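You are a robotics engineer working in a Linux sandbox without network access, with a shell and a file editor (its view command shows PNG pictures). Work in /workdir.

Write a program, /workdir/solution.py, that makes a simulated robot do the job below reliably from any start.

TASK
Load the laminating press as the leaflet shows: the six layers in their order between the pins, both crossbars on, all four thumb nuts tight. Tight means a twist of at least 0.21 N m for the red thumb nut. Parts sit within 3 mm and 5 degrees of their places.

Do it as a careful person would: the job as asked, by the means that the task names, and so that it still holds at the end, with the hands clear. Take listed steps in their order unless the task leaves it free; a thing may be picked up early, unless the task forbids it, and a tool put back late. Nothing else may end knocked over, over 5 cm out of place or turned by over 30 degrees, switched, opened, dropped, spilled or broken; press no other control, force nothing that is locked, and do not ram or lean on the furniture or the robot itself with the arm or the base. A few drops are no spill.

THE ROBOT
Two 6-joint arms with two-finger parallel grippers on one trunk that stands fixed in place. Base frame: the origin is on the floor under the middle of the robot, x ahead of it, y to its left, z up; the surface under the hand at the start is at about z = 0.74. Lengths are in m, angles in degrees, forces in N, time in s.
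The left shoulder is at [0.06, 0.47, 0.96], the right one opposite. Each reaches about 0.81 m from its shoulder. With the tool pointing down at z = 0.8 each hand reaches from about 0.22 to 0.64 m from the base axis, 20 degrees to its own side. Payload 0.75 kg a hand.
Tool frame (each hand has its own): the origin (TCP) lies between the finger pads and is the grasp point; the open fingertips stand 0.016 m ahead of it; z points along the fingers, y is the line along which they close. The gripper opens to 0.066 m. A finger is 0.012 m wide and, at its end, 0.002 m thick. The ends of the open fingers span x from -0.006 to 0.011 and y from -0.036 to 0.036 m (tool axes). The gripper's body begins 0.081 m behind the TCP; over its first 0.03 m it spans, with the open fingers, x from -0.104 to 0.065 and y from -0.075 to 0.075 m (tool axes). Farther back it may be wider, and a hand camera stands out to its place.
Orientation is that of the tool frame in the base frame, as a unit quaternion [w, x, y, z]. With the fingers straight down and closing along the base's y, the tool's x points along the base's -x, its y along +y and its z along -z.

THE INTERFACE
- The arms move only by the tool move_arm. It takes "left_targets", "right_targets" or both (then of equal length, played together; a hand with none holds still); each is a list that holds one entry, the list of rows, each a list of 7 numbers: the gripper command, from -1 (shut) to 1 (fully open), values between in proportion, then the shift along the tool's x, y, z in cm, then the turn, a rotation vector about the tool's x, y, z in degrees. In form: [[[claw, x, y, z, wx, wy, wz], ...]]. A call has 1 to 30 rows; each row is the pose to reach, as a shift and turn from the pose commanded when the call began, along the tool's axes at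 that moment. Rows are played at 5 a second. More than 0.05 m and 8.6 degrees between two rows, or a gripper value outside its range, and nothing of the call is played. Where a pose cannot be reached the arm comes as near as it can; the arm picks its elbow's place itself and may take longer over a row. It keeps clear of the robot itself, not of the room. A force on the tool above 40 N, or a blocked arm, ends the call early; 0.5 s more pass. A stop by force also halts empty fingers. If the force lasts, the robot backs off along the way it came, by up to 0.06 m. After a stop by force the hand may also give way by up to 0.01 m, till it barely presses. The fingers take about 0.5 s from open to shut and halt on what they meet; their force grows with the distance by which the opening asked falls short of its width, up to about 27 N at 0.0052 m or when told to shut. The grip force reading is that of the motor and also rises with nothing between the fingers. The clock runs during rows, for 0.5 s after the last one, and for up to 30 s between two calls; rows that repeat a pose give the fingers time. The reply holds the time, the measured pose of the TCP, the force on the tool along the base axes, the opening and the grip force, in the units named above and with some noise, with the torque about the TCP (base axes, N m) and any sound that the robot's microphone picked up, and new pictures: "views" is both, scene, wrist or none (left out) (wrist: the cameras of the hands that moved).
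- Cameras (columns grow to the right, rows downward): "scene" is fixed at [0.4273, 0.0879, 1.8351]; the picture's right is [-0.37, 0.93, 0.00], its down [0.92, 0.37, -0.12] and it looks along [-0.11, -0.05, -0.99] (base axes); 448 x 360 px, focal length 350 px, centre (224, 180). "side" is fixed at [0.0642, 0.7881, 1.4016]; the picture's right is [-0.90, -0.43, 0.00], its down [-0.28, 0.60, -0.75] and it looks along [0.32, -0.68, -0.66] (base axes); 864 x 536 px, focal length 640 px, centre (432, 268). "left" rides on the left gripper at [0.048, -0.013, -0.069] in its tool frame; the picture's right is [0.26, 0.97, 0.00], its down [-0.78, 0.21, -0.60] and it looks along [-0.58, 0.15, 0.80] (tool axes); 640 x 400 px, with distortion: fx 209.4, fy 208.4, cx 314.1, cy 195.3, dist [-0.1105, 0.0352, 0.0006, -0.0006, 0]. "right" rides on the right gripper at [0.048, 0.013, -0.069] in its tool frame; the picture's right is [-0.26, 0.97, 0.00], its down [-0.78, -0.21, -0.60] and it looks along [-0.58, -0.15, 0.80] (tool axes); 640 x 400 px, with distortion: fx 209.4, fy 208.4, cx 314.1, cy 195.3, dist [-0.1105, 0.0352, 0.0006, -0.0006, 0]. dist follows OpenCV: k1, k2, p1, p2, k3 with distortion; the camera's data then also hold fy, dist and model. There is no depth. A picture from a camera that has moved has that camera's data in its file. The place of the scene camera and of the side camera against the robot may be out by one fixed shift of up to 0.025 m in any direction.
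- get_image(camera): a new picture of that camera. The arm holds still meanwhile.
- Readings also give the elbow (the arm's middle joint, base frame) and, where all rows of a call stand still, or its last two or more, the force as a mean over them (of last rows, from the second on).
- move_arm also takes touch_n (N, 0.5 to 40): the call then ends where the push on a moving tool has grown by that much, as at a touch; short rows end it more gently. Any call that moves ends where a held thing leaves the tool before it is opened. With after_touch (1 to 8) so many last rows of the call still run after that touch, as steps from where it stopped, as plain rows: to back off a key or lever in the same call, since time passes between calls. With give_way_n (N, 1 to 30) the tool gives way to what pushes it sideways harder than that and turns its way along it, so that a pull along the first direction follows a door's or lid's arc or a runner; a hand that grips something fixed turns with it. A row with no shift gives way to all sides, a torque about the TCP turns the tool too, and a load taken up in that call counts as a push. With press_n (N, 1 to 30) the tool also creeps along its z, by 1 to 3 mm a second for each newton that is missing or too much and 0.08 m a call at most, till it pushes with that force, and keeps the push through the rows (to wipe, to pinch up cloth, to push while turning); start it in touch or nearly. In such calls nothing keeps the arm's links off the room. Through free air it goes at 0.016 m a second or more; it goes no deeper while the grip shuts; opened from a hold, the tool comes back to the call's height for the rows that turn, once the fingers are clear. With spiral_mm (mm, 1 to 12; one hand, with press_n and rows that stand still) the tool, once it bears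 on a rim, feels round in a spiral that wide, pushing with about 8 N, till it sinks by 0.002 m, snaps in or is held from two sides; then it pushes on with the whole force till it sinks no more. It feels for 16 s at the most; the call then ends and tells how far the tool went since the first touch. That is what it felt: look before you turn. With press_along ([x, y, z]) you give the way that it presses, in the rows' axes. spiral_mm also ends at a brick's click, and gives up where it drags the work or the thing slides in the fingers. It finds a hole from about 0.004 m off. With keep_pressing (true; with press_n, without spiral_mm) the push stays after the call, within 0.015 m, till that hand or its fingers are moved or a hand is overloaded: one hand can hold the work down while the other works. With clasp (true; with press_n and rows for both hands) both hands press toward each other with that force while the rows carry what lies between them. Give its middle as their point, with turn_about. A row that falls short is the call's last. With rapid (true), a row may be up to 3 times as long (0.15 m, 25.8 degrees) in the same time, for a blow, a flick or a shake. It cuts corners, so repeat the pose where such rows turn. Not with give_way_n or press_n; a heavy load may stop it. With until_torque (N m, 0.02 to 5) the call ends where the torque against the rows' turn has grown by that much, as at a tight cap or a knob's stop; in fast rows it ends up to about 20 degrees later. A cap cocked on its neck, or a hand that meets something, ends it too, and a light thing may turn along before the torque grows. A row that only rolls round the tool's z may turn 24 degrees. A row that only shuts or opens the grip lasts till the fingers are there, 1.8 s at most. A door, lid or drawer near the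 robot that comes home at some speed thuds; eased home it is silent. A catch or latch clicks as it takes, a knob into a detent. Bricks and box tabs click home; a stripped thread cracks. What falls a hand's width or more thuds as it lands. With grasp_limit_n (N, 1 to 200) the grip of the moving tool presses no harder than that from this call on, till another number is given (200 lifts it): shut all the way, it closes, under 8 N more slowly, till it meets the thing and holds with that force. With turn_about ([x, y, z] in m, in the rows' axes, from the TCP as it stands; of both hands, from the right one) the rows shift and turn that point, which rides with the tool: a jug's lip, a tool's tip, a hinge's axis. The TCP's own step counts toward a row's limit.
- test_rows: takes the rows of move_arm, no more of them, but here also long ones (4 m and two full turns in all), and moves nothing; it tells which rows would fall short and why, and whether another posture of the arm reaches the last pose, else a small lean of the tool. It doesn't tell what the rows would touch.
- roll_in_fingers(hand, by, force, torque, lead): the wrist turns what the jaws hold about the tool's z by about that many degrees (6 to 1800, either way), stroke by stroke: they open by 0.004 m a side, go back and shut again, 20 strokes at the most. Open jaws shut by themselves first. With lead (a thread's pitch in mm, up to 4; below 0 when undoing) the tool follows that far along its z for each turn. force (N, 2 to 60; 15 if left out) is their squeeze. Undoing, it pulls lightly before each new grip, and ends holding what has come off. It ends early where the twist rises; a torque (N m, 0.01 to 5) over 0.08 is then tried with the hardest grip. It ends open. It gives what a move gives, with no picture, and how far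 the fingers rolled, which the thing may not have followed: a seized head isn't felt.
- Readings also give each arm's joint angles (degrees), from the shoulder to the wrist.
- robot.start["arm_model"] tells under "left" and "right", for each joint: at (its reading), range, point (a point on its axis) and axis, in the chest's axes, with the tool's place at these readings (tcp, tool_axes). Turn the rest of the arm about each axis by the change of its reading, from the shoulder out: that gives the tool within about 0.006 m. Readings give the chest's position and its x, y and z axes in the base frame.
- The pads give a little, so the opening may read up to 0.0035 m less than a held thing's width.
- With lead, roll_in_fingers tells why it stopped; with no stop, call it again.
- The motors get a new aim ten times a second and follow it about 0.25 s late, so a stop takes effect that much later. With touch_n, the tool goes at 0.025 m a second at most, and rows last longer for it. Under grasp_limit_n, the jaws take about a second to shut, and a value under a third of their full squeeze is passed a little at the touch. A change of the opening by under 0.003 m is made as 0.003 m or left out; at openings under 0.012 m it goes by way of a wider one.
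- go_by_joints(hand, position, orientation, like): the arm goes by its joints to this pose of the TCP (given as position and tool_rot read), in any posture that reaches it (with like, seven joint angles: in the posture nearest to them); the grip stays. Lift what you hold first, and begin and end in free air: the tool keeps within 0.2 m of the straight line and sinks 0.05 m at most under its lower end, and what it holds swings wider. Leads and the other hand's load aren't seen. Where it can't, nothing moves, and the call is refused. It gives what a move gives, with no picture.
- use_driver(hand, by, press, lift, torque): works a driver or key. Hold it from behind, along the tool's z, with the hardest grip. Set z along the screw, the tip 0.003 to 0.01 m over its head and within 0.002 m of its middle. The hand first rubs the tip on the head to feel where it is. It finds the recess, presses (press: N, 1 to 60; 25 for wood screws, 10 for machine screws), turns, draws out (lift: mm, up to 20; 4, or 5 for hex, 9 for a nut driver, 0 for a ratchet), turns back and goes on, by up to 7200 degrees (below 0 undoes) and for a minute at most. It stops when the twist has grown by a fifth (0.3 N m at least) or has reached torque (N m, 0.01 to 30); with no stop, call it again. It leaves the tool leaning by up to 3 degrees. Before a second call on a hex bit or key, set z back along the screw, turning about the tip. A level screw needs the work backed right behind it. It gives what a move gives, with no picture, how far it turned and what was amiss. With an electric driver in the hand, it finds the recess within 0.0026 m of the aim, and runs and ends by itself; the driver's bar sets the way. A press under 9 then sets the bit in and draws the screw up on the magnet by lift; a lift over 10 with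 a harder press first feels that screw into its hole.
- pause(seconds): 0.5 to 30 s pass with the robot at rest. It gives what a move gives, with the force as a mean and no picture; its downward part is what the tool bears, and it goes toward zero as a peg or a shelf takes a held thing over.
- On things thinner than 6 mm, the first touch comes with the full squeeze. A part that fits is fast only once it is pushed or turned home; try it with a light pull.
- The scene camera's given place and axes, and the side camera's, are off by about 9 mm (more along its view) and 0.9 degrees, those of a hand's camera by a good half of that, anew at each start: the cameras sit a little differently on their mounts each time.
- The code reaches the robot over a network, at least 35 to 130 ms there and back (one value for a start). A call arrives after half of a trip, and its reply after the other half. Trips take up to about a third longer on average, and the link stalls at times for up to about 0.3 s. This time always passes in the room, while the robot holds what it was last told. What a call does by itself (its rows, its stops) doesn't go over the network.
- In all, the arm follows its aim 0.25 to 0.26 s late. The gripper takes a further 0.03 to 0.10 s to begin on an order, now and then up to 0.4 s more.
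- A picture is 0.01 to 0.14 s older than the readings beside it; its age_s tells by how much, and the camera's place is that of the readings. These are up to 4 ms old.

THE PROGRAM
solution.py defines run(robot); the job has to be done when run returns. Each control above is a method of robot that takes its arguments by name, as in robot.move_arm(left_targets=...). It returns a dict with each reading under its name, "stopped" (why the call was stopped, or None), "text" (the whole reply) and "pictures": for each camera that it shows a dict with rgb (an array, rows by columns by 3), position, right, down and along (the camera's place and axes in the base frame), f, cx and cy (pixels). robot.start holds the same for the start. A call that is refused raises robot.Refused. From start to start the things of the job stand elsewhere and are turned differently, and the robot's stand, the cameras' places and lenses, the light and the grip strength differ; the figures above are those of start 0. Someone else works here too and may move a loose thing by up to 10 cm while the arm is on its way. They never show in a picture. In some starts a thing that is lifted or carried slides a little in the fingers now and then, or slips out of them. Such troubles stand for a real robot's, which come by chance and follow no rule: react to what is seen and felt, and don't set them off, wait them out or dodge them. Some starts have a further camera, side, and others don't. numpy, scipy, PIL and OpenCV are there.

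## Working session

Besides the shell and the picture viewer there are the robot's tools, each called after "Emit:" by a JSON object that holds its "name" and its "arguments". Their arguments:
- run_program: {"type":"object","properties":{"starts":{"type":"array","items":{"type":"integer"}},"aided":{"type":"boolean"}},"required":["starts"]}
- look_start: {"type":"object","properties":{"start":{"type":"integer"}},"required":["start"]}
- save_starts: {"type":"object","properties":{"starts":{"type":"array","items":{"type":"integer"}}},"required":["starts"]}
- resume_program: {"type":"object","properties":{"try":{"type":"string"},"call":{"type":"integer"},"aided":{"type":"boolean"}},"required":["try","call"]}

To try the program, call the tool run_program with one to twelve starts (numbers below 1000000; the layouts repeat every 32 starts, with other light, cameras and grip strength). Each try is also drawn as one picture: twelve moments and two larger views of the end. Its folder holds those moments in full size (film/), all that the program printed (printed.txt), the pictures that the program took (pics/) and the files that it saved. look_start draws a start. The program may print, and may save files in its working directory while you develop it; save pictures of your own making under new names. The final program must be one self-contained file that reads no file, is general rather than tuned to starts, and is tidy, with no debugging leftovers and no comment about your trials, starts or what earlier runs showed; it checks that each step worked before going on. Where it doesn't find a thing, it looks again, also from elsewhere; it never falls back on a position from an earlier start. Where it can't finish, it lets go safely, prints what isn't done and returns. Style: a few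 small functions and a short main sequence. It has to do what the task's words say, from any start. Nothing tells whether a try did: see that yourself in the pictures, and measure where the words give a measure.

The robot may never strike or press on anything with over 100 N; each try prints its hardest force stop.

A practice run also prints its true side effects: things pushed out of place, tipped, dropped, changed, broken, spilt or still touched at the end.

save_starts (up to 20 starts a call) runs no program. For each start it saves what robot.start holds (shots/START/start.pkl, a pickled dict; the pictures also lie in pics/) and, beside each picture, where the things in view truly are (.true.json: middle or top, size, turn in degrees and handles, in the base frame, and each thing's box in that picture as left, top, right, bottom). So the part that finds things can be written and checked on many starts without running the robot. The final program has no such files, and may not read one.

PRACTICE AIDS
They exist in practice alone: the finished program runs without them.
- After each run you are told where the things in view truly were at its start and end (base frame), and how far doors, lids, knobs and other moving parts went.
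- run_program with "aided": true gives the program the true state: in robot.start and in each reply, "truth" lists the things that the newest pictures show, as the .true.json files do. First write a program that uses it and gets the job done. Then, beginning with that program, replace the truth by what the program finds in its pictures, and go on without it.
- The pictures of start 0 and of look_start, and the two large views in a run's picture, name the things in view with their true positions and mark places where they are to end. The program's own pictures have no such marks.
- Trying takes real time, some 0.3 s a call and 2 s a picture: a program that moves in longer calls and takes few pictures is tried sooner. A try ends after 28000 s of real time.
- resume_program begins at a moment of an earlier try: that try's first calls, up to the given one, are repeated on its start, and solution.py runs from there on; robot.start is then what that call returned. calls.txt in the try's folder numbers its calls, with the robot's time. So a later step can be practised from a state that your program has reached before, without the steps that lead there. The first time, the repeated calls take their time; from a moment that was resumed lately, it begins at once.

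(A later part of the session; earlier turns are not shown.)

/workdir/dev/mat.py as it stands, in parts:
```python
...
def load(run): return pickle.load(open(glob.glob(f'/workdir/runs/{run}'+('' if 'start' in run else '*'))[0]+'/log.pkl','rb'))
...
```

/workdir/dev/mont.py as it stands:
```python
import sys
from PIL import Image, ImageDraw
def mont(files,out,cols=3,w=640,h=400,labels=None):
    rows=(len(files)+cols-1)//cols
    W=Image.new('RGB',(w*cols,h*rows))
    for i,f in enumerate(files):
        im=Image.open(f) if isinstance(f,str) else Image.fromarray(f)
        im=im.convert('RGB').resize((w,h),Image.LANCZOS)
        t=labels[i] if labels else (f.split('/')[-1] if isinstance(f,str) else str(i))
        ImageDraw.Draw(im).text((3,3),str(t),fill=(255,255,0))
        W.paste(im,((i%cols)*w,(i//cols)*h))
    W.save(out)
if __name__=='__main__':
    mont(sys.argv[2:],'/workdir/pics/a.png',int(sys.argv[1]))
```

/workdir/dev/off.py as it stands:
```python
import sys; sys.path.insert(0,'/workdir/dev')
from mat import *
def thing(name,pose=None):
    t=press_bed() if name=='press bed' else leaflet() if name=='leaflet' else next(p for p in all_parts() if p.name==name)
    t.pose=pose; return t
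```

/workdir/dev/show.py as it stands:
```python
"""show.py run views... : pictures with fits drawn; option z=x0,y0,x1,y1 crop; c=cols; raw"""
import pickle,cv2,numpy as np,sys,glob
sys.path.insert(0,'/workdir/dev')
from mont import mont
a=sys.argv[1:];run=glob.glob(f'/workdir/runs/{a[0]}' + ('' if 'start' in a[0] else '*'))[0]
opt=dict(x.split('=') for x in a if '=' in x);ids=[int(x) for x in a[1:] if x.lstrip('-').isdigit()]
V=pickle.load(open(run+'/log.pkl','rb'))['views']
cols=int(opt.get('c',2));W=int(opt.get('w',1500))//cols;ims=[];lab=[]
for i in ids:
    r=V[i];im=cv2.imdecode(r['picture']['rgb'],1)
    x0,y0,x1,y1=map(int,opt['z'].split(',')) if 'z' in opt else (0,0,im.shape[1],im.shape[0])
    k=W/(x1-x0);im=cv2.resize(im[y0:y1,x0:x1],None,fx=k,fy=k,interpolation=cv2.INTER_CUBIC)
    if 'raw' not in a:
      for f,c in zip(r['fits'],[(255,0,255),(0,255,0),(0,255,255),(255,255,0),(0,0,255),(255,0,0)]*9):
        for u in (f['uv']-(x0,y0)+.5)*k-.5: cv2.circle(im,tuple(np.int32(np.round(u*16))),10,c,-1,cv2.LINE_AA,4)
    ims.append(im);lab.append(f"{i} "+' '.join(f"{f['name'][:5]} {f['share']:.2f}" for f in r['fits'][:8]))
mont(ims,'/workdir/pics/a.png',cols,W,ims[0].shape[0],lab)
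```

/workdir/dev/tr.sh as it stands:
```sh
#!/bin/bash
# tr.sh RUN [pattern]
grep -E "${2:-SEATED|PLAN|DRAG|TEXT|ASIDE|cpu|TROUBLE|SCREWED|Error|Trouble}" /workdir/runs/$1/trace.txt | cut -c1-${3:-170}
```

```bash
cd /workdir && for s in 1 5 11 12 14 16; do echo "== $s picks $(grep -c '  at ' runs/023_start$s/trace.txt)"; dev/tr.sh 023_start$s 'DROPPED|TROUBLE|FALLEN' 250 | grep -v "was stopped on its way" | sed -E 's/^[0-9]+ //; s/DROPPED (.*) <.*> /D \1 /; s/FALLEN [a-z ]* <[^>]*>/   F/; s/TROUBLE the/   T/' | uniq -f1 | head -36; done
```

```text
== 1 picks 23
v31: D black caul [-16.92 -177.23 66.39]
v38:    F 0.8887 <0.3918 -0.1533 0.7720 y89.4 t2.1> [-0.0235 -0.0281 1.00] [([0.41, -0.163, 0.764], -90.0, 2)]
v41: D green backing strip [-68.71 -192.32 130.66]
v45:    F 0.9595 <0.3428 -0.1551 0.7546 y92.7 t0.9> [-0.0162 -0.0012 1.00] [([0.361, -0.164, 0.755], -87.0, 0)]
v81:    T crossbar is not where it was
v85: D crossbar [24.38 45.32 128.56]
v89:    F 0.8932 <0.5065 0.1406 0.7566 y161.6 t10.0> [-0.0324 0.17 0.98] [([0.525, 0.133, 0.749], 161.0, 0)]
v99: D crossbar [129.84 36.72 135.44]
v103:    F 0.8752 <0.5915 0.1055 0.7569 y85.7 t2.2> [-0.0175 -0.0343 1.00] [([0.609, 0.097, 0.749], -94.0, 0)]
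v112: D thumb nut [64.59 -285.84 129.78]
v116:    F 0.9912 <0.5053 -0.2788 0.7562 y-0.0 t4.1> [0.0268 0.0671 1.00] [([0.524, -0.288, 0.749], 79.0, 0)]
v125: D thumb nut [113.20 153.38 132.37]
v129:    F 0.7244 <0.5247 0.2956 0.7442 y0.4 t14.2> [0.24 0.0654 -0.97] [([0.542, 0.288, 0.752], -173.0, 166)]
v132:    F 0.7067 <0.5233 0.2948 0.7394 y0.5 t11.8> [0.19 0.0765 -0.98] [([0.542, 0.288, 0.752], -173.0, 166)]
v133:    T thumb nut is not where it was
v137:    F 0.7124 <0.5244 0.2959 0.7482 y0.4 t14.0> [0.23 0.0556 -0.97] [([0.542, 0.288, 0.752], -173.0, 166)]
v140:    F 0.7129 <0.5239 0.2960 0.7472 y0.3 t13.3> [0.22 0.0622 -0.97] [([0.542, 0.288, 0.752], -173.0, 166)]
v141:    T thumb nut is not where it was
v145:    F 0.7258 <0.5251 0.2953 0.7438 y0.4 t16.5> [0.27 0.0876 -0.96] [([0.542, 0.288, 0.752], -173.0, 166)]
v148:    F 0.7171 <0.5244 0.2958 0.7447 y0.3 t13.0> [0.22 0.0608 -0.97] [([0.542, 0.288, 0.752], -173.0, 166)]
v152:    F 0.9419 <0.5506 0.3756 0.7530 y115.1 t87.6> [0.0031 1.00 0.0413] [([0.561, 0.363, 0.755], -64.0, 90)]
v155:    F 0.9392 <0.5503 0.3755 0.7524 y114.7 t87.9> [0.0051 1.00 0.0371] [([0.561, 0.363, 0.755], -64.0, 90)]
v159:    F 0.9539 <0.5696 0.3752 0.7550 y120.1 t1.1> [0.0017 -0.0186 1.00] [([0.588, 0.367, 0.749], -84.0, 0)]
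v174: D thumb nut [289.66 318.01 65.94]
v178:    F 0.9097 <0.6570 0.3697 0.7542 y30.0 t2.3> [-0.0001 -0.0407 1.00] [([0.676, 0.363, 0.749], -64.0, 0)]
v192: D thumb nut [174.98 -116.81 36.07]
v196:    F 0.9492 <0.5959 -0.0673 0.7539 y-119.9 t1.7> [-0.0097 0.0274 1.00] [([0.613, -0.078, 0.749], 126.0, 0)]
== 5 picks 21
v38: D white laminate strip [323.57 91.56 100.06]
v42:    F 0.897 <0.2684 0.3158 0.7565 y88.3 t5.6> [0.0038 0.0968 1.00] [([0.254, 0.309, 0.755], -92.0, 0)]
v50: D cork pad [-264.47 -71.10 128.62]
v54:    F 0.9263 <0.4469 -0.2746 0.7581 y91.9 t5.5> [0.0056 -0.0963 1.00] [([0.431, -0.282, 0.756], -88.0, 0)]
v62:    T black caul is not where it was
v73: D crossbar [97.10 -124.39 105.92]
v77:    F 0.9167 <0.4936 0.0976 0.7557 y91.1 t4.2> [0.0315 -0.0654 1.00] [([0.479, 0.089, 0.749], -89.0, 0)]
v86: D crossbar [-78.42 -148.64 106.61]
v90:    F 0.9312 <0.5375 -0.0821 0.7556 y113.5 t7.4> [-0.0308 -0.13 0.99] [([0.522, -0.091, 0.749], -66.0, 0)]
v99: D thumb nut [-163.55 -78.23 129.93]
v103:    F 0.9542 <0.4949 -0.0429 0.7532 y-0.0 t4.8> [0.0214 0.0817 1.00] [([0.479, -0.053, 0.749], -180.0, 0)]
v112: D thumb nut [-177.52 -206.64 126.42]
v116:    F 0.8917 <0.5808 -0.1811 0.7536 y-0.2 t6.6> [0.0573 0.10 0.99] [([0.565, -0.19, 0.749], -113.0, 0)]
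v128: D thumb nut [322.19 -285.80 107.17]
v132:    F 0.9407 <0.6810 0.2885 0.7536 y-65.7 t38.1> [0.13 0.60 0.79] [([0.672, 0.283, 0.752], -135.0, 41)]
v142: D thumb nut [129.24 -242.68 0.20]
v146:    F 0.9247 <0.6433 0.1034 0.7541 y-0.3 t2.1> [0.0067 -0.0367 1.00] [([0.629, 0.097, 0.749], -131.0, 0)]
== 11 picks 21
v47: D cork pad [293.94 41.93 10.62]
v51:    F 0.9206 <0.4453 0.2909 0.7571 y90.2 t0.8> [-0.0037 0.0137 1.00] [([0.471, 0.274, 0.756], -90.0, 0)]
v67: D crossbar [-3.35 -100.22 129.22]
v71:    F 0.886 <0.4855 -0.0417 0.7572 y105.1 t1.2> [0.0108 -0.0189 1.00] [([0.511, -0.059, 0.749], -75.0, 0)]
v80: D crossbar [134.88 -98.37 130.85]
v84:    F 0.885 <0.5267 0.1224 0.7724 y28.3 t14.1> [-0.24 -0.0084 0.97] [([0.55, 0.105, 0.765], -152.0, 166)]
v93: D thumb nut [-109.18 -221.24 128.20]
v97:    F 0.9851 <0.5070 -0.2166 0.7557 y59.4 t2.2> [0.035 0.0156 1.00] [([0.532, -0.234, 0.749], -164.0, 0)]
v106: D thumb nut [-54.40 -158.44 129.96]
v110:    F 0.7249 <0.3888 -0.1431 0.7414 y0.2 t1.9> [-0.0267 -0.0206 -1.00] [([0.415, -0.161, 0.749], 167.0, 180)]
v113:    F 0.7183 <0.3891 -0.1432 0.7422 y-0.0 t2.1> [0.0156 -0.033 -1.00] [([0.415, -0.161, 0.749], 167.0, 180)]
v117:    F 0.9477 <0.5381 -0.2845 0.7595 y71.2 t87.5> [0.0175 1.00 0.0442] [([0.555, -0.299, 0.755], -109.0, 90)]
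v120:    F 0.9341 <0.5383 -0.2847 0.7586 y70.8 t87.9> [-0.0294 1.00 0.0372] [([0.555, -0.299, 0.755], -109.0, 90)]
v124:    F 0.9733 <0.5490 -0.2939 0.7599 y0.1 t4.7> [0.0588 -0.0562 1.00] [([0.575, -0.311, 0.749], -95.0, 0)]
v135: D thumb nut [102.82 9.65 130.79]
v139:    F 0.9701 <0.4122 0.1170 0.7843 y-0.1 t5.6> [0.0032 -0.0971 1.00] [([0.438, 0.101, 0.779], 13.0, 0)]
v153: D thumb nut [58.59 -54.94 118.28]
v157:    F 0.6747 <0.3253 0.0452 0.8345 y0.2 t1.4> [-0.0167 0.0184 -1.00] [([0.301, 0.049, 0.851], -144.0, 0)]
v160:    F 0.6804 <0.3261 0.0456 0.8336 y-0.3 t2.0> [0.0338 0.0071 -1.00] [([0.301, 0.049, 0.851], -144.0, 0)]
v161:    T thumb nut is not where it was
v165:    F 0.6699 <0.3245 0.0456 0.8342 y0.2 t1.7> [-0.0295 -0.005 -1.00] [([0.301, 0.049, 0.851], -144.0, 0)]
v168:    F 0.689 <0.3250 0.0459 0.8349 y0.0 t0.9> [0.0079 0.0142 -1.00] [([0.301, 0.049, 0.851], -144.0, 0)]
v169:    T thumb nut is not where it was
v173:    F 0.6617 <0.3258 0.0452 0.8338 y-0.1 t0.6> [0.0103 -0.0018 -1.00] [([0.301, 0.049, 0.851], -144.0, 0)]
v176:    F 0.6942 <0.3250 0.0452 0.8343 y-0.3 t1.3> [-0.0126 0.0181 -1.00] [([0.301, 0.049, 0.851], -144.0, 0)]
v177:    T thumb nut is not where it was
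v181:    F 0.6341 <0.3262 0.0452 0.8335 y-0.2 t1.0> [0.0179 -0.0023 -1.00] [([0.301, 0.049, 0.851], -144.0, 0)]
v184:    F 0.6623 <0.3251 0.0454 0.8344 y0.2 t1.1> [-0.0161 0.0101 -1.00] [([0.301, 0.049, 0.851], -144.0, 0)]
v185:    T thumb nut is not where it was
v189:    F 0.6667 <0.3248 0.0449 0.8341 y-0.2 t2.7> [-0.0447 0.0127 -1.00] [([0.301, 0.049, 0.851], -144.0, 0)]
v192:    F 0.6679 <0.3252 0.0452 0.8345 y-0.5 t1.3> [-0.0011 0.0225 -1.00] [([0.301, 0.049, 0.851], -144.0, 0)]
v193:    T thumb nut is not where it was
v197:    F 0.6465 <0.3244 0.0454 0.8342 y0.5 t2.3> [-0.0394 0.0021 -1.00] [([0.301, 0.049, 0.851], -144.0, 0)]
v200:    F 0.6875 <0.3246 0.0455 0.8347 y0.1 t1.6> [-0.0242 0.0129 -1.00] [([0.301, 0.049, 0.851], -144.0, 0)]
v201:    T thumb nut is not where it was
v205:    F 0.6694 <0.3247 0.0452 0.8351 y-0.1 t2.5> [-0.0397 0.0192 -1.00] [([0.301, 0.049, 0.851], -144.0, 0)]
== 12 picks 25
v37: D plywood core [236.67 60.20 130.36]
v41:    F 0.8816 <0.3805 0.3283 0.7709 y118.5 t0.8> [0.0057 0.012 1.00] [([0.375, 0.302, 0.763], -62.0, 1)]
v50: D white laminate strip [-2.34 0.51 130.64]
v54:    F 0.9065 <0.3550 0.0492 0.8070 y67.6 t7.4> [0.12 0.0433 0.99] [([0.348, 0.024, 0.805], -113.0, 7)]
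v76: D crossbar [58.85 -179.26 32.40]
v80:    F 0.9002 <0.5640 0.0146 0.7569 y109.3 t1.7> [0.0114 -0.0275 1.00] [([0.556, -0.015, 0.749], 108.0, 0)]
v89: D crossbar [55.12 27.06 130.59]
v93:    F 0.8385 <0.4647 0.0593 0.7942 y158.6 t37.3> [0.60 0.12 0.79] [([0.452, 0.034, 0.788], -22.0, 37)]
v102: D thumb nut [215.14 -72.24 129.26]
v106:    F 0.9752 <0.5258 0.2151 0.7595 y-0.0 t3.8> [-0.0334 -0.0581 1.00] [([0.519, 0.187, 0.749], -37.0, 0)]
v114: D thumb nut [-168.04 -358.85 82.69]
v118:    F 0.8911 <0.6336 -0.2680 0.7546 y-0.0 t5.1> [-0.0063 0.0889 1.00] [([0.623, -0.298, 0.749], 84.0, 0)]
v127: D thumb nut [-48.06 -68.63 130.74]
v131:    F 0.6974 <0.6515 -0.5190 0.7382 y0.1 t4.0> [0.0367 0.0601 -1.00] [([0.636, -0.337, 0.759], -103.0, 66)]
v134:    F 0.6995 <0.6513 -0.5186 0.7377 y-0.0 t3.8> [0.0275 0.0605 -1.00] [([0.636, -0.337, 0.759], -103.0, 66)]
v138:    F 0.9353 <0.5966 -0.5198 0.7501 y47.6 t87.7> [-0.0283 1.00 0.0408] [([0.577, -0.543, 0.755], -132.0, 90)]
v141:    F 0.9191 <0.5960 -0.5205 0.7503 y48.5 t88.6> [0.0329 1.00 0.0248] [([0.577, -0.543, 0.755], -132.0, 90)]
v145:    F 0.9524 <0.5959 -0.5416 0.7541 y-29.6 t1.3> [-0.0221 0.0009 1.00] [([0.583, -0.571, 0.749], -119.0, 0)]
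v164: D thumb nut [336.36 -161.84 123.48]
v168:    F 0.7226 <0.6895 0.1510 0.7362 y0.1 t3.0> [0.0349 0.0382 -1.00] [([0.68, 0.124, 0.749], 39.0, 180)]
v171:    F 0.7218 <0.6901 0.1518 0.7362 y-0.3 t2.6> [0.0374 0.0262 -1.00] [([0.68, 0.124, 0.749], 39.0, 180)]
v175:    F 0.9387 <0.5716 0.3065 0.7577 y40.3 t86.9> [0.0055 1.00 0.0542] [([0.561, 0.285, 0.755], -140.0, 90)]
v178:    F 0.9298 <0.5716 0.3058 0.7518 y40.2 t87.3> [-0.0119 1.00 0.0462] [([0.561, 0.285, 0.755], -140.0, 90)]
v182:    F 0.9712 <0.5790 0.3681 0.7549 y-30.1 t0.6> [0.009 0.0055 1.00] [([0.574, 0.34, 0.749], -137.0, 0)]
== 14 picks 19
v16: D cork pad [113.99 250.74 2.10]
v20:    F 0.8896 <0.4823 0.2497 0.7569 y82.3 t0.1> [-0.0021 0.0009 1.00] [([0.485, 0.269, 0.756], -98.0, 0)]
v69: D crossbar [146.28 95.27 131.42]
v73:    F 0.8936 <0.5589 0.1112 0.7562 y88.0 t1.4> [-0.0027 -0.024 1.00] [([0.561, 0.131, 0.749], -92.0, 0)]
v85: D crossbar [55.11 -13.57 122.34]
v89:    F 0.8617 <0.4288 -0.0752 0.8344 y77.2 t3.0> [0.0102 0.0507 1.00] [([0.431, -0.056, 0.825], -103.0, 0)]
v92: D thumb nut [130.78 368.22 9.42]
v96:    F 0.9459 <0.5723 0.2708 0.7516 y30.7 t3.2> [-0.0355 -0.0438 1.00] [([0.575, 0.291, 0.749], 97.0, 0)]
v107: D thumb nut [174.60 -74.95 128.00]
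v111:    F 0.9823 <0.5477 -0.1863 0.7539 y29.3 t3.7> [0.0445 0.0478 1.00] [([0.549, -0.167, 0.749], -48.0, 0)]
v120: D thumb nut [61.99 -50.71 129.48]
v124:    F 0.9549 <0.4783 -0.1415 0.7828 y-0.7 t12.7> [0.10 0.19 0.98] [([0.48, -0.124, 0.779], 140.0, 0)]
v141: D thumb nut [104.78 90.11 131.42]
v145:    F 0.9582 <0.5210 0.0841 0.7547 y-0.1 t5.3> [-0.0377 -0.0846 1.00] [([0.524, 0.104, 0.749], -104.0, 0)]
== 16 picks 20
v65: D crossbar [-126.81 -249.16 118.86]
v69:    F 0.8962 <0.6247 -0.1140 0.7584 y64.7 t8.2> [0.0166 -0.14 0.99] [([0.615, -0.133, 0.749], 64.0, 0)]
v70:    T crossbar is not where it was
v74:    F 0.8819 <0.5521 -0.0518 0.7571 y52.5 t8.2> [0.0124 -0.14 0.99] [([0.541, -0.072, 0.749], 52.0, 0)]
v86: D crossbar [50.45 11.01 132.83]
v90:    F 0.8982 <0.4569 0.1027 0.7952 y31.3 t38.7> [-0.56 0.27 0.78] [([0.441, 0.084, 0.789], 31.0, 39)]
v100: D thumb nut [-116.25 -70.59 130.95]
v104:    F 0.9057 <0.4750 -0.1282 0.7569 y0.3 t7.8> [-0.12 0.0695 0.99] [([0.465, -0.148, 0.749], -142.0, 0)]
v118: D thumb nut [-54.22 -50.29 118.82]
v122:    F 0.7043 <0.4255 -0.0439 0.8587 y2.5 t18.4> [-0.0866 0.30 0.95] [([0.416, -0.063, 0.851], -130.0, 0)]
v126: D thumb nut [102.54 -91.43 133.16]
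v130:    F 0.8507 <0.5518 0.0065 0.7509 y28.7 t40.5> [0.0279 0.65 0.76] [([0.534, -0.011, 0.752], -135.0, 41)]
v133:    F 0.8235 <0.5509 0.0074 0.7516 y47.3 t40.1> [0.29 0.58 0.76] [([0.534, -0.011, 0.752], -135.0, 41)]
v134:    T thumb nut is not where it was
v138:    F 0.8594 <0.5510 0.0059 0.7520 y29.3 t40.3> [0.0352 0.65 0.76] [([0.534, -0.011, 0.752], -135.0, 41)]
v141:    F 0.824 <0.5515 0.0078 0.7509 y47.3 t39.6> [0.30 0.56 0.77] [([0.534, -0.011, 0.752], -135.0, 41)]
v142:    T thumb nut is not where it was
v146:    F 0.8479 <0.5514 0.0063 0.7517 y28.2 t41.0> [0.0339 0.66 0.75] [([0.534, -0.011, 0.752], -135.0, 41)]
v149:    F 0.8385 <0.5500 0.0061 0.7535 y28.0 t41.8> [0.0333 0.67 0.75] [([0.534, -0.011, 0.752], -135.0, 41)]
v169: D thumb nut [271.04 -290.23 135.60]
v173:    F 0.9083 <0.7447 0.3174 0.7561 y32.9 t88.5> [0.0213 1.00 0.0268] [([0.729, 0.306, 0.755], 34.0, 90)]
v176:    F 0.9303 <0.7444 0.3173 0.7547 y34.1 t88.9> [0.0082 1.00 0.0184] [([0.729, 0.306, 0.755], 34.0, 90)]
v180:    F 0.9768 <0.5795 0.3745 0.7555 y150.0 t0.5> [-0.005 0.0079 1.00] [([0.568, 0.355, 0.749], -91.0, 0)]
```

```bash
cd /workdir && dev/tr.sh 023_start4 'PLAN|ASIDE|DRAG|TROUBLE' 170 | head -22; echo; dev/tr.sh 023_start15 'PLAN|ASIDE|DRAG|TROUBLE|TEXT' 230 | head -12; echo; dev/tr.sh 023_start8 'PLAN|DRAG' 130;  python3 dev/show.py 023_start11 109 110 114 116 155 157 c=3 raw z=120,0,520,250
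```

```text
37 v13: PLAN cork pad right 0.393 0.4427 6.939e-16 <0.0030 0.0000 0.0070 y180.0 t0.0> <0.0030 0.0000 0.0070 y180.0 t0.0> 0.064 None
47 v14: TROUBLE the right arm was stopped on its way
61 v18: PLAN cork pad right 0.3898 0.4428 1.5 <0.0030 0.0000 0.0070 y180.0 t0.0> <0.0030 0.0000 0.0070 y180.0 t0.0> 0.058 None
109 v32: PLAN green backing strip right 0.2402 0.443 black caul
111 v33: ASIDE black caul right <0.3360 -0.5480 0.7580 y0.0 t0.0> 6.939e-16 <0.0030 0.0000 0.0060 y180.0 t0.0> <0.0030 0.0000 0.0060 y180.0 t0.0> 0.064
124 v35: TROUBLE the right arm was stopped on its way
130 v37: PLAN green backing strip right 0.24 0.4428 black caul
137 v40: ASIDE black caul right <0.3380 -0.5400 0.7580 y0.0 t0.0> 6.939e-16 <0.0030 0.0000 0.0060 y180.0 t0.0> <0.0030 0.0000 0.0060 y180.0 t0.0> 0.064
156 v42: PLAN green backing strip right 0.2402 0.4428 1.226 <0.0138 0.0000 0.0100 y-0.0 t0.0> <0.0138 0.0000 0.0100 y-0.0 t0.0> 0.064 None
171 v44: TROUBLE the right arm was stopped on its way
183 v48: PLAN green backing strip right 0.3879 0.4428 None
190 v51: ASIDE green backing strip right <0.5700 -0.5220 0.7420 y0.0 t0.0> 3.728 <-0.0450 0.0000 0.0100 y-0.0 t0.0> <-0.0450 0.0000 0.0100 y-0.0 t0.0> 0.064
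207 v53: PLAN green backing strip right 0.4992 0.4428 6.939e-16 <0.0030 0.0000 0.0106 y180.0 t0.0> <0.0030 0.0000 0.0106 y180.0 t0.0> 0.064 None
260 v65: DRAGGED right [-0.0297 0.0297 0.] <0.3631 -0.1553 0.7702 y-1.5 t0.1> <0.3319 -0.1232 0.7705 y-3.3 t0.0> 1.244
278 v67: DRAGGED right [0. 0.024 0.] <0.3319 -0.1232 0.7705 y-3.3 t0.0> <0.3411 -0.1058 0.7705 y4.7 t0.0> 1.227
297 v69: DRAGGED right [-0.012 0. 0.] <0.3411 -0.1058 0.7705 y4.7 t0.0> <0.3339 -0.1087 0.7705 y2.0 t0.0> 1.226
300 v70: PLAN plywood core left 0.51 0.6304 None
302 v71: ASIDE plywood core left <0.3200 0.3780 0.7550 y30.0 t0.0> 3.569 <0.0054 -0.0014 0.0007 y-0.0 t12.0> <0.0054 0.0000 0.0008 y-0.0 t0.0> 0.064
306 v72: TROUBLE the plywood core is not where it was
318 v74: PLAN plywood core left 0.5172 0.6302 None
320 v75: ASIDE plywood core left <0.3220 0.3780 0.7550 y30.0 t0.0> 6.939e-16 <-0.0030 0.0000 0.0060 y-0.0 t0.0> <-0.0030 0.0000 0.0060 y-0.0 t0.0> 0.064
336 v77: PLAN plywood core left 0.2765 0.6302 None

41 v13: PLAN cork pad left 0.4024 0.5404 6.939e-16 <-0.0030 0.0000 0.0070 y-0.0 t0.0> <-0.0030 0.0000 0.0070 y-0.0 t0.0> 0.064 None
51 v14: TROUBLE the left arm was stopped on its way
66 v18: PLAN cork pad left 0.4004 0.5405 0.5691 <0.0054 0.0000 0.0070 y-0.0 t0.0> <0.0054 0.0000 0.0070 y-0.0 t0.0> 0.064 None
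92 v25: ASIDE plywood core left <0.3260 0.5220 0.7550 y150.0 t0.0> 6.939e-16 <-0.0030 0.0000 0.0060 y-0.0 t0.0> <-0.0030 0.0000 0.0060 y-0.0 t0.0> 0.064
95 v25:   TEXT move_arm left hand out of reach, approached as far as the arm can: row 9 (row 9: the arm would meet the robot's body; short by 0.006 m and 0.0 degrees)
95 v25: TROUBLE the left arm was stopped on its way
107 v27: ASIDE plywood core left <0.3340 0.5200 0.7550 y150.0 t0.0> 6.939e-16 <-0.0030 0.0000 0.0060 y-0.0 t0.0> <-0.0030 0.0000 0.0060 y-0.0 t0.0> 0.064
112 v28:   TEXT move_arm left hand out of reach, approached as far as the arm can: row 17 (row 17: the arm would meet the robot's body; short by 0.003 m and 0.0 degrees)
112 v28: TROUBLE the left arm was stopped on its way
124 v30: ASIDE plywood core left <0.3340 0.5200 0.7550 y150.0 t0.0> 1.689 <0.0080 0.0000 0.0064 y-0.0 t12.0> <0.0080 0.0000 0.0064 y-0.0 t12.0> 0.064
129 v31:   TEXT move_arm left hand out of reach, approached as far as the arm can: row 14 (row 14: the arm would meet the robot's body; short by 0.003 m and 0.0 degrees)
129 v31: TROUBLE the left arm was stopped on its way

57 v14: DRAGGED left [-0.0406 -0.0109 0.] <0.4135 0.0273 0.7705 y97.4 t0.0> <0.3767 0.0267 0.7705 y110.7 t0.0> 1.121
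59 v15: PLAN cork pad left 0.4456 0.5606 6.939e-16 <-0.0030 0.0000 0.0070 y-0.0 t0.0> <-0.0030 0.0000 0.0070 y-0.0 t0.0> 0.064 Non
87 v22: PLAN green backing strip right 0.2964 0.5549 black caul
106 v25: PLAN green backing strip right 0.2968 0.5549 6.939e-16 <0.0030 0.0000 0.0100 y180.0 t0.0> <0.0030 0.0000 0.0100 y180.0 t0
136 v33: PLAN plywood core left 0.3272 0.5606 6.939e-16 <-0.0030 0.0000 0.0060 y-0.0 t0.0> <-0.0030 0.0000 0.0060 y-0.0 t0.0> 0.06
164 v40: PLAN white laminate strip left 0.3196 0.5604 6.939e-16 <-0.0030 0.0000 0.0100 y-0.0 t0.0> <-0.0030 0.0000 0.0100 y-0.0 t0
194 v47: PLAN cork pad right 0.4472 0.5545 6.939e-16 <0.0030 0.0000 0.0070 y180.0 t0.0> <0.0030 0.0000 0.0070 y180.0 t0.0> 0.064 N
219 v54: PLAN black caul right 0.3116 0.5549 6.939e-16 <0.0030 0.0000 0.0060 y180.0 t0.0> <0.0030 0.0000 0.0060 y180.0 t0.0> 0.064
251 v62: PLAN crossbar left 0.6148 0.5063 0.88 <0.0054 0.0000 0.0051 y180.0 t12.0> <0.0054 0.0000 0.0051 y180.0 t12.0> 0.042 None
280 v69: PLAN crossbar right 0.6241 0.5255 0.88 <-0.0054 0.0000 0.0051 y-0.0 t12.0> <-0.0054 0.0000 0.0051 y-0.0 t12.0> 0.042 None
306 v76: PLAN thumb nut right 0.5267 0.4821 0 <0.0029 0.0008 0.0060 y-165.0 t0.0> <0.0029 0.0008 0.0060 y-165.0 t0.0> 0.046 None
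332 v83: PLAN thumb nut right 0.6061 0.5507 0.44 <-0.0030 -0.0030 0.0056 y45.0 t6.0> <-0.0030 -0.0030 0.0056 y45.0 t6.0> 0.046 Non
368 v90: PLAN thumb nut left 0.6233 0.5182 1.12 <0.0004 -0.0002 0.0064 y150.0 t12.0> <0.0004 -0.0002 0.0064 y150.0 t12.0> 0.046 No
409 v98: DRAGGED left [-0.014 0.0522 0.] <0.3758 0.0265 0.7703 y111.0 t0.2> <0.3554 0.0643 0.7705 y102.5 t0.0> 1.154
428 v100: DRAGGED left [0. 0.042 0.] <0.3554 0.0643 0.7705 y102.5 t0.0> <0.3443 0.0924 0.7705 y90.1 t0.0> 1.138
431 v101: PLAN thumb nut left 0.6294 0.5608 0.88 <-0.0052 0.0014 0.0051 y-15.0 t12.0> <-0.0052 0.0014 0.0051 y-15.0 t12.0> 0.046 N
```

View /workdir/pics/a.png

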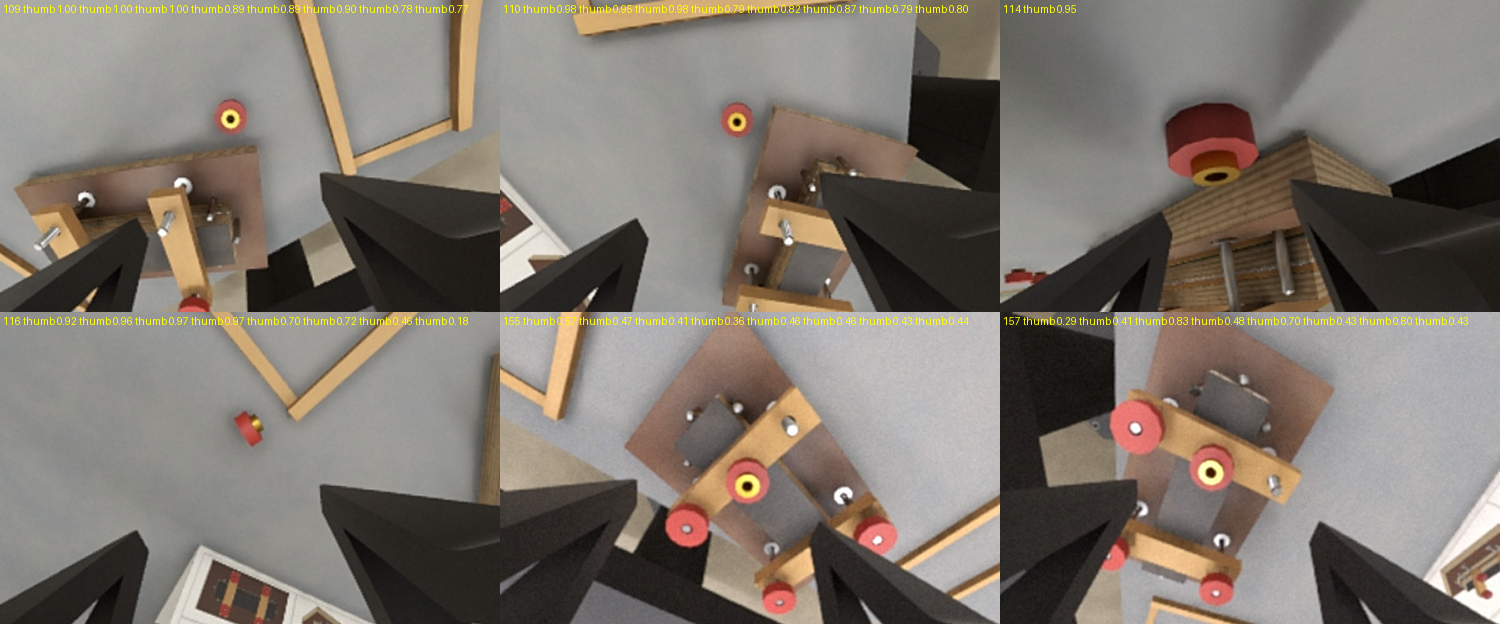

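```bash
cd /workdir && python3 - <<'E'
import sys; sys.path.insert(0,'dev')
from off import *
L=load('023_start15')['log']
for i,(n,kw,r) in enumerate(L):
    if 'body' in r['text']: print(i,len(kw['left_targets'][0]),r['left_joint angles'],r['left_position'],r['left_tool_rot'],r['text'].split('\n')[0][-70:])
E
python3 - <<'E'
import cv2,numpy as np,glob,sys
sys.path.insert(0,'/workdir/dev')
from mont import mont
f=sorted(glob.glob('/workdir/runs/023_start15/film/*'));print([x.split('/')[-1] for x in f])
mont([cv2.imread(x)[...,::-1].copy() for x in (f[6],f[-1],f[-2])],'/workdir/pics/a.png',3,520,390)
E
```

```text
94 13 [67.6, 27.0, 0.0, 103.3, -7.1, 50.1, -20.5] [0.2366, 0.0915, 0.8072] [0.016, 0.722, 0.69, 0.044] time_s: 272.4
111 23 [64.9, 33.1, 0.0, 102.7, -0.4, 45.4, -27.4] [0.2386, 0.0916, 0.7637] [-0.009, 0.723, 0.691, 0.006] time_s: 312.2
128 25 [61.3, 27.2, 0.0, 113.6, 12.5, 31.1, -41.9] [0.2374, 0.1002, 0.7707] [0.058, 0.722, 0.686, -0.073] time_s: 352.4
145 24 [64.9, 32.3, 0.0, 102.3, -0.8, 47.1, -27.3] [0.2391, 0.0913, 0.7718] [-0.011, 0.723, 0.69, 0.009] time_s: 392.6
162 23 [65.0, 32.7, 0.0, 102.2, -0.6, 46.7, -27.3] [0.2389, 0.0908, 0.7692] [-0.011, 0.723, 0.691, 0.007] time_s: 432.9
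177 13 [67.4, 27.3, 0.0, 103.1, -6.6, 50.0, -20.8] [0.2368, 0.0902, 0.8061] [0.014, 0.722, 0.691, 0.042] time_s: 468.9
194 23 [64.9, 31.8, 0.0, 102.0, -0.7, 47.8, -27.4] [0.2391, 0.0908, 0.7761] [-0.013, 0.724, 0.69, 0.008] time_s: 507.4
211 23 [64.8, 32.2, 0.0, 102.6, -0.3, 46.6, -27.5] [0.2392, 0.0918, 0.771] [-0.011, 0.722, 0.692, 0.005] time_s: 546.9
['00_0s.png', '01_32s.png', '02_72s.png', '03_103s.png', '04_142s.png', '05_171s.png', '06_229s.png', '07_288s.png', '08_330s.png', '09_393s.png', '10_486s.png', '11_557s.png']
```

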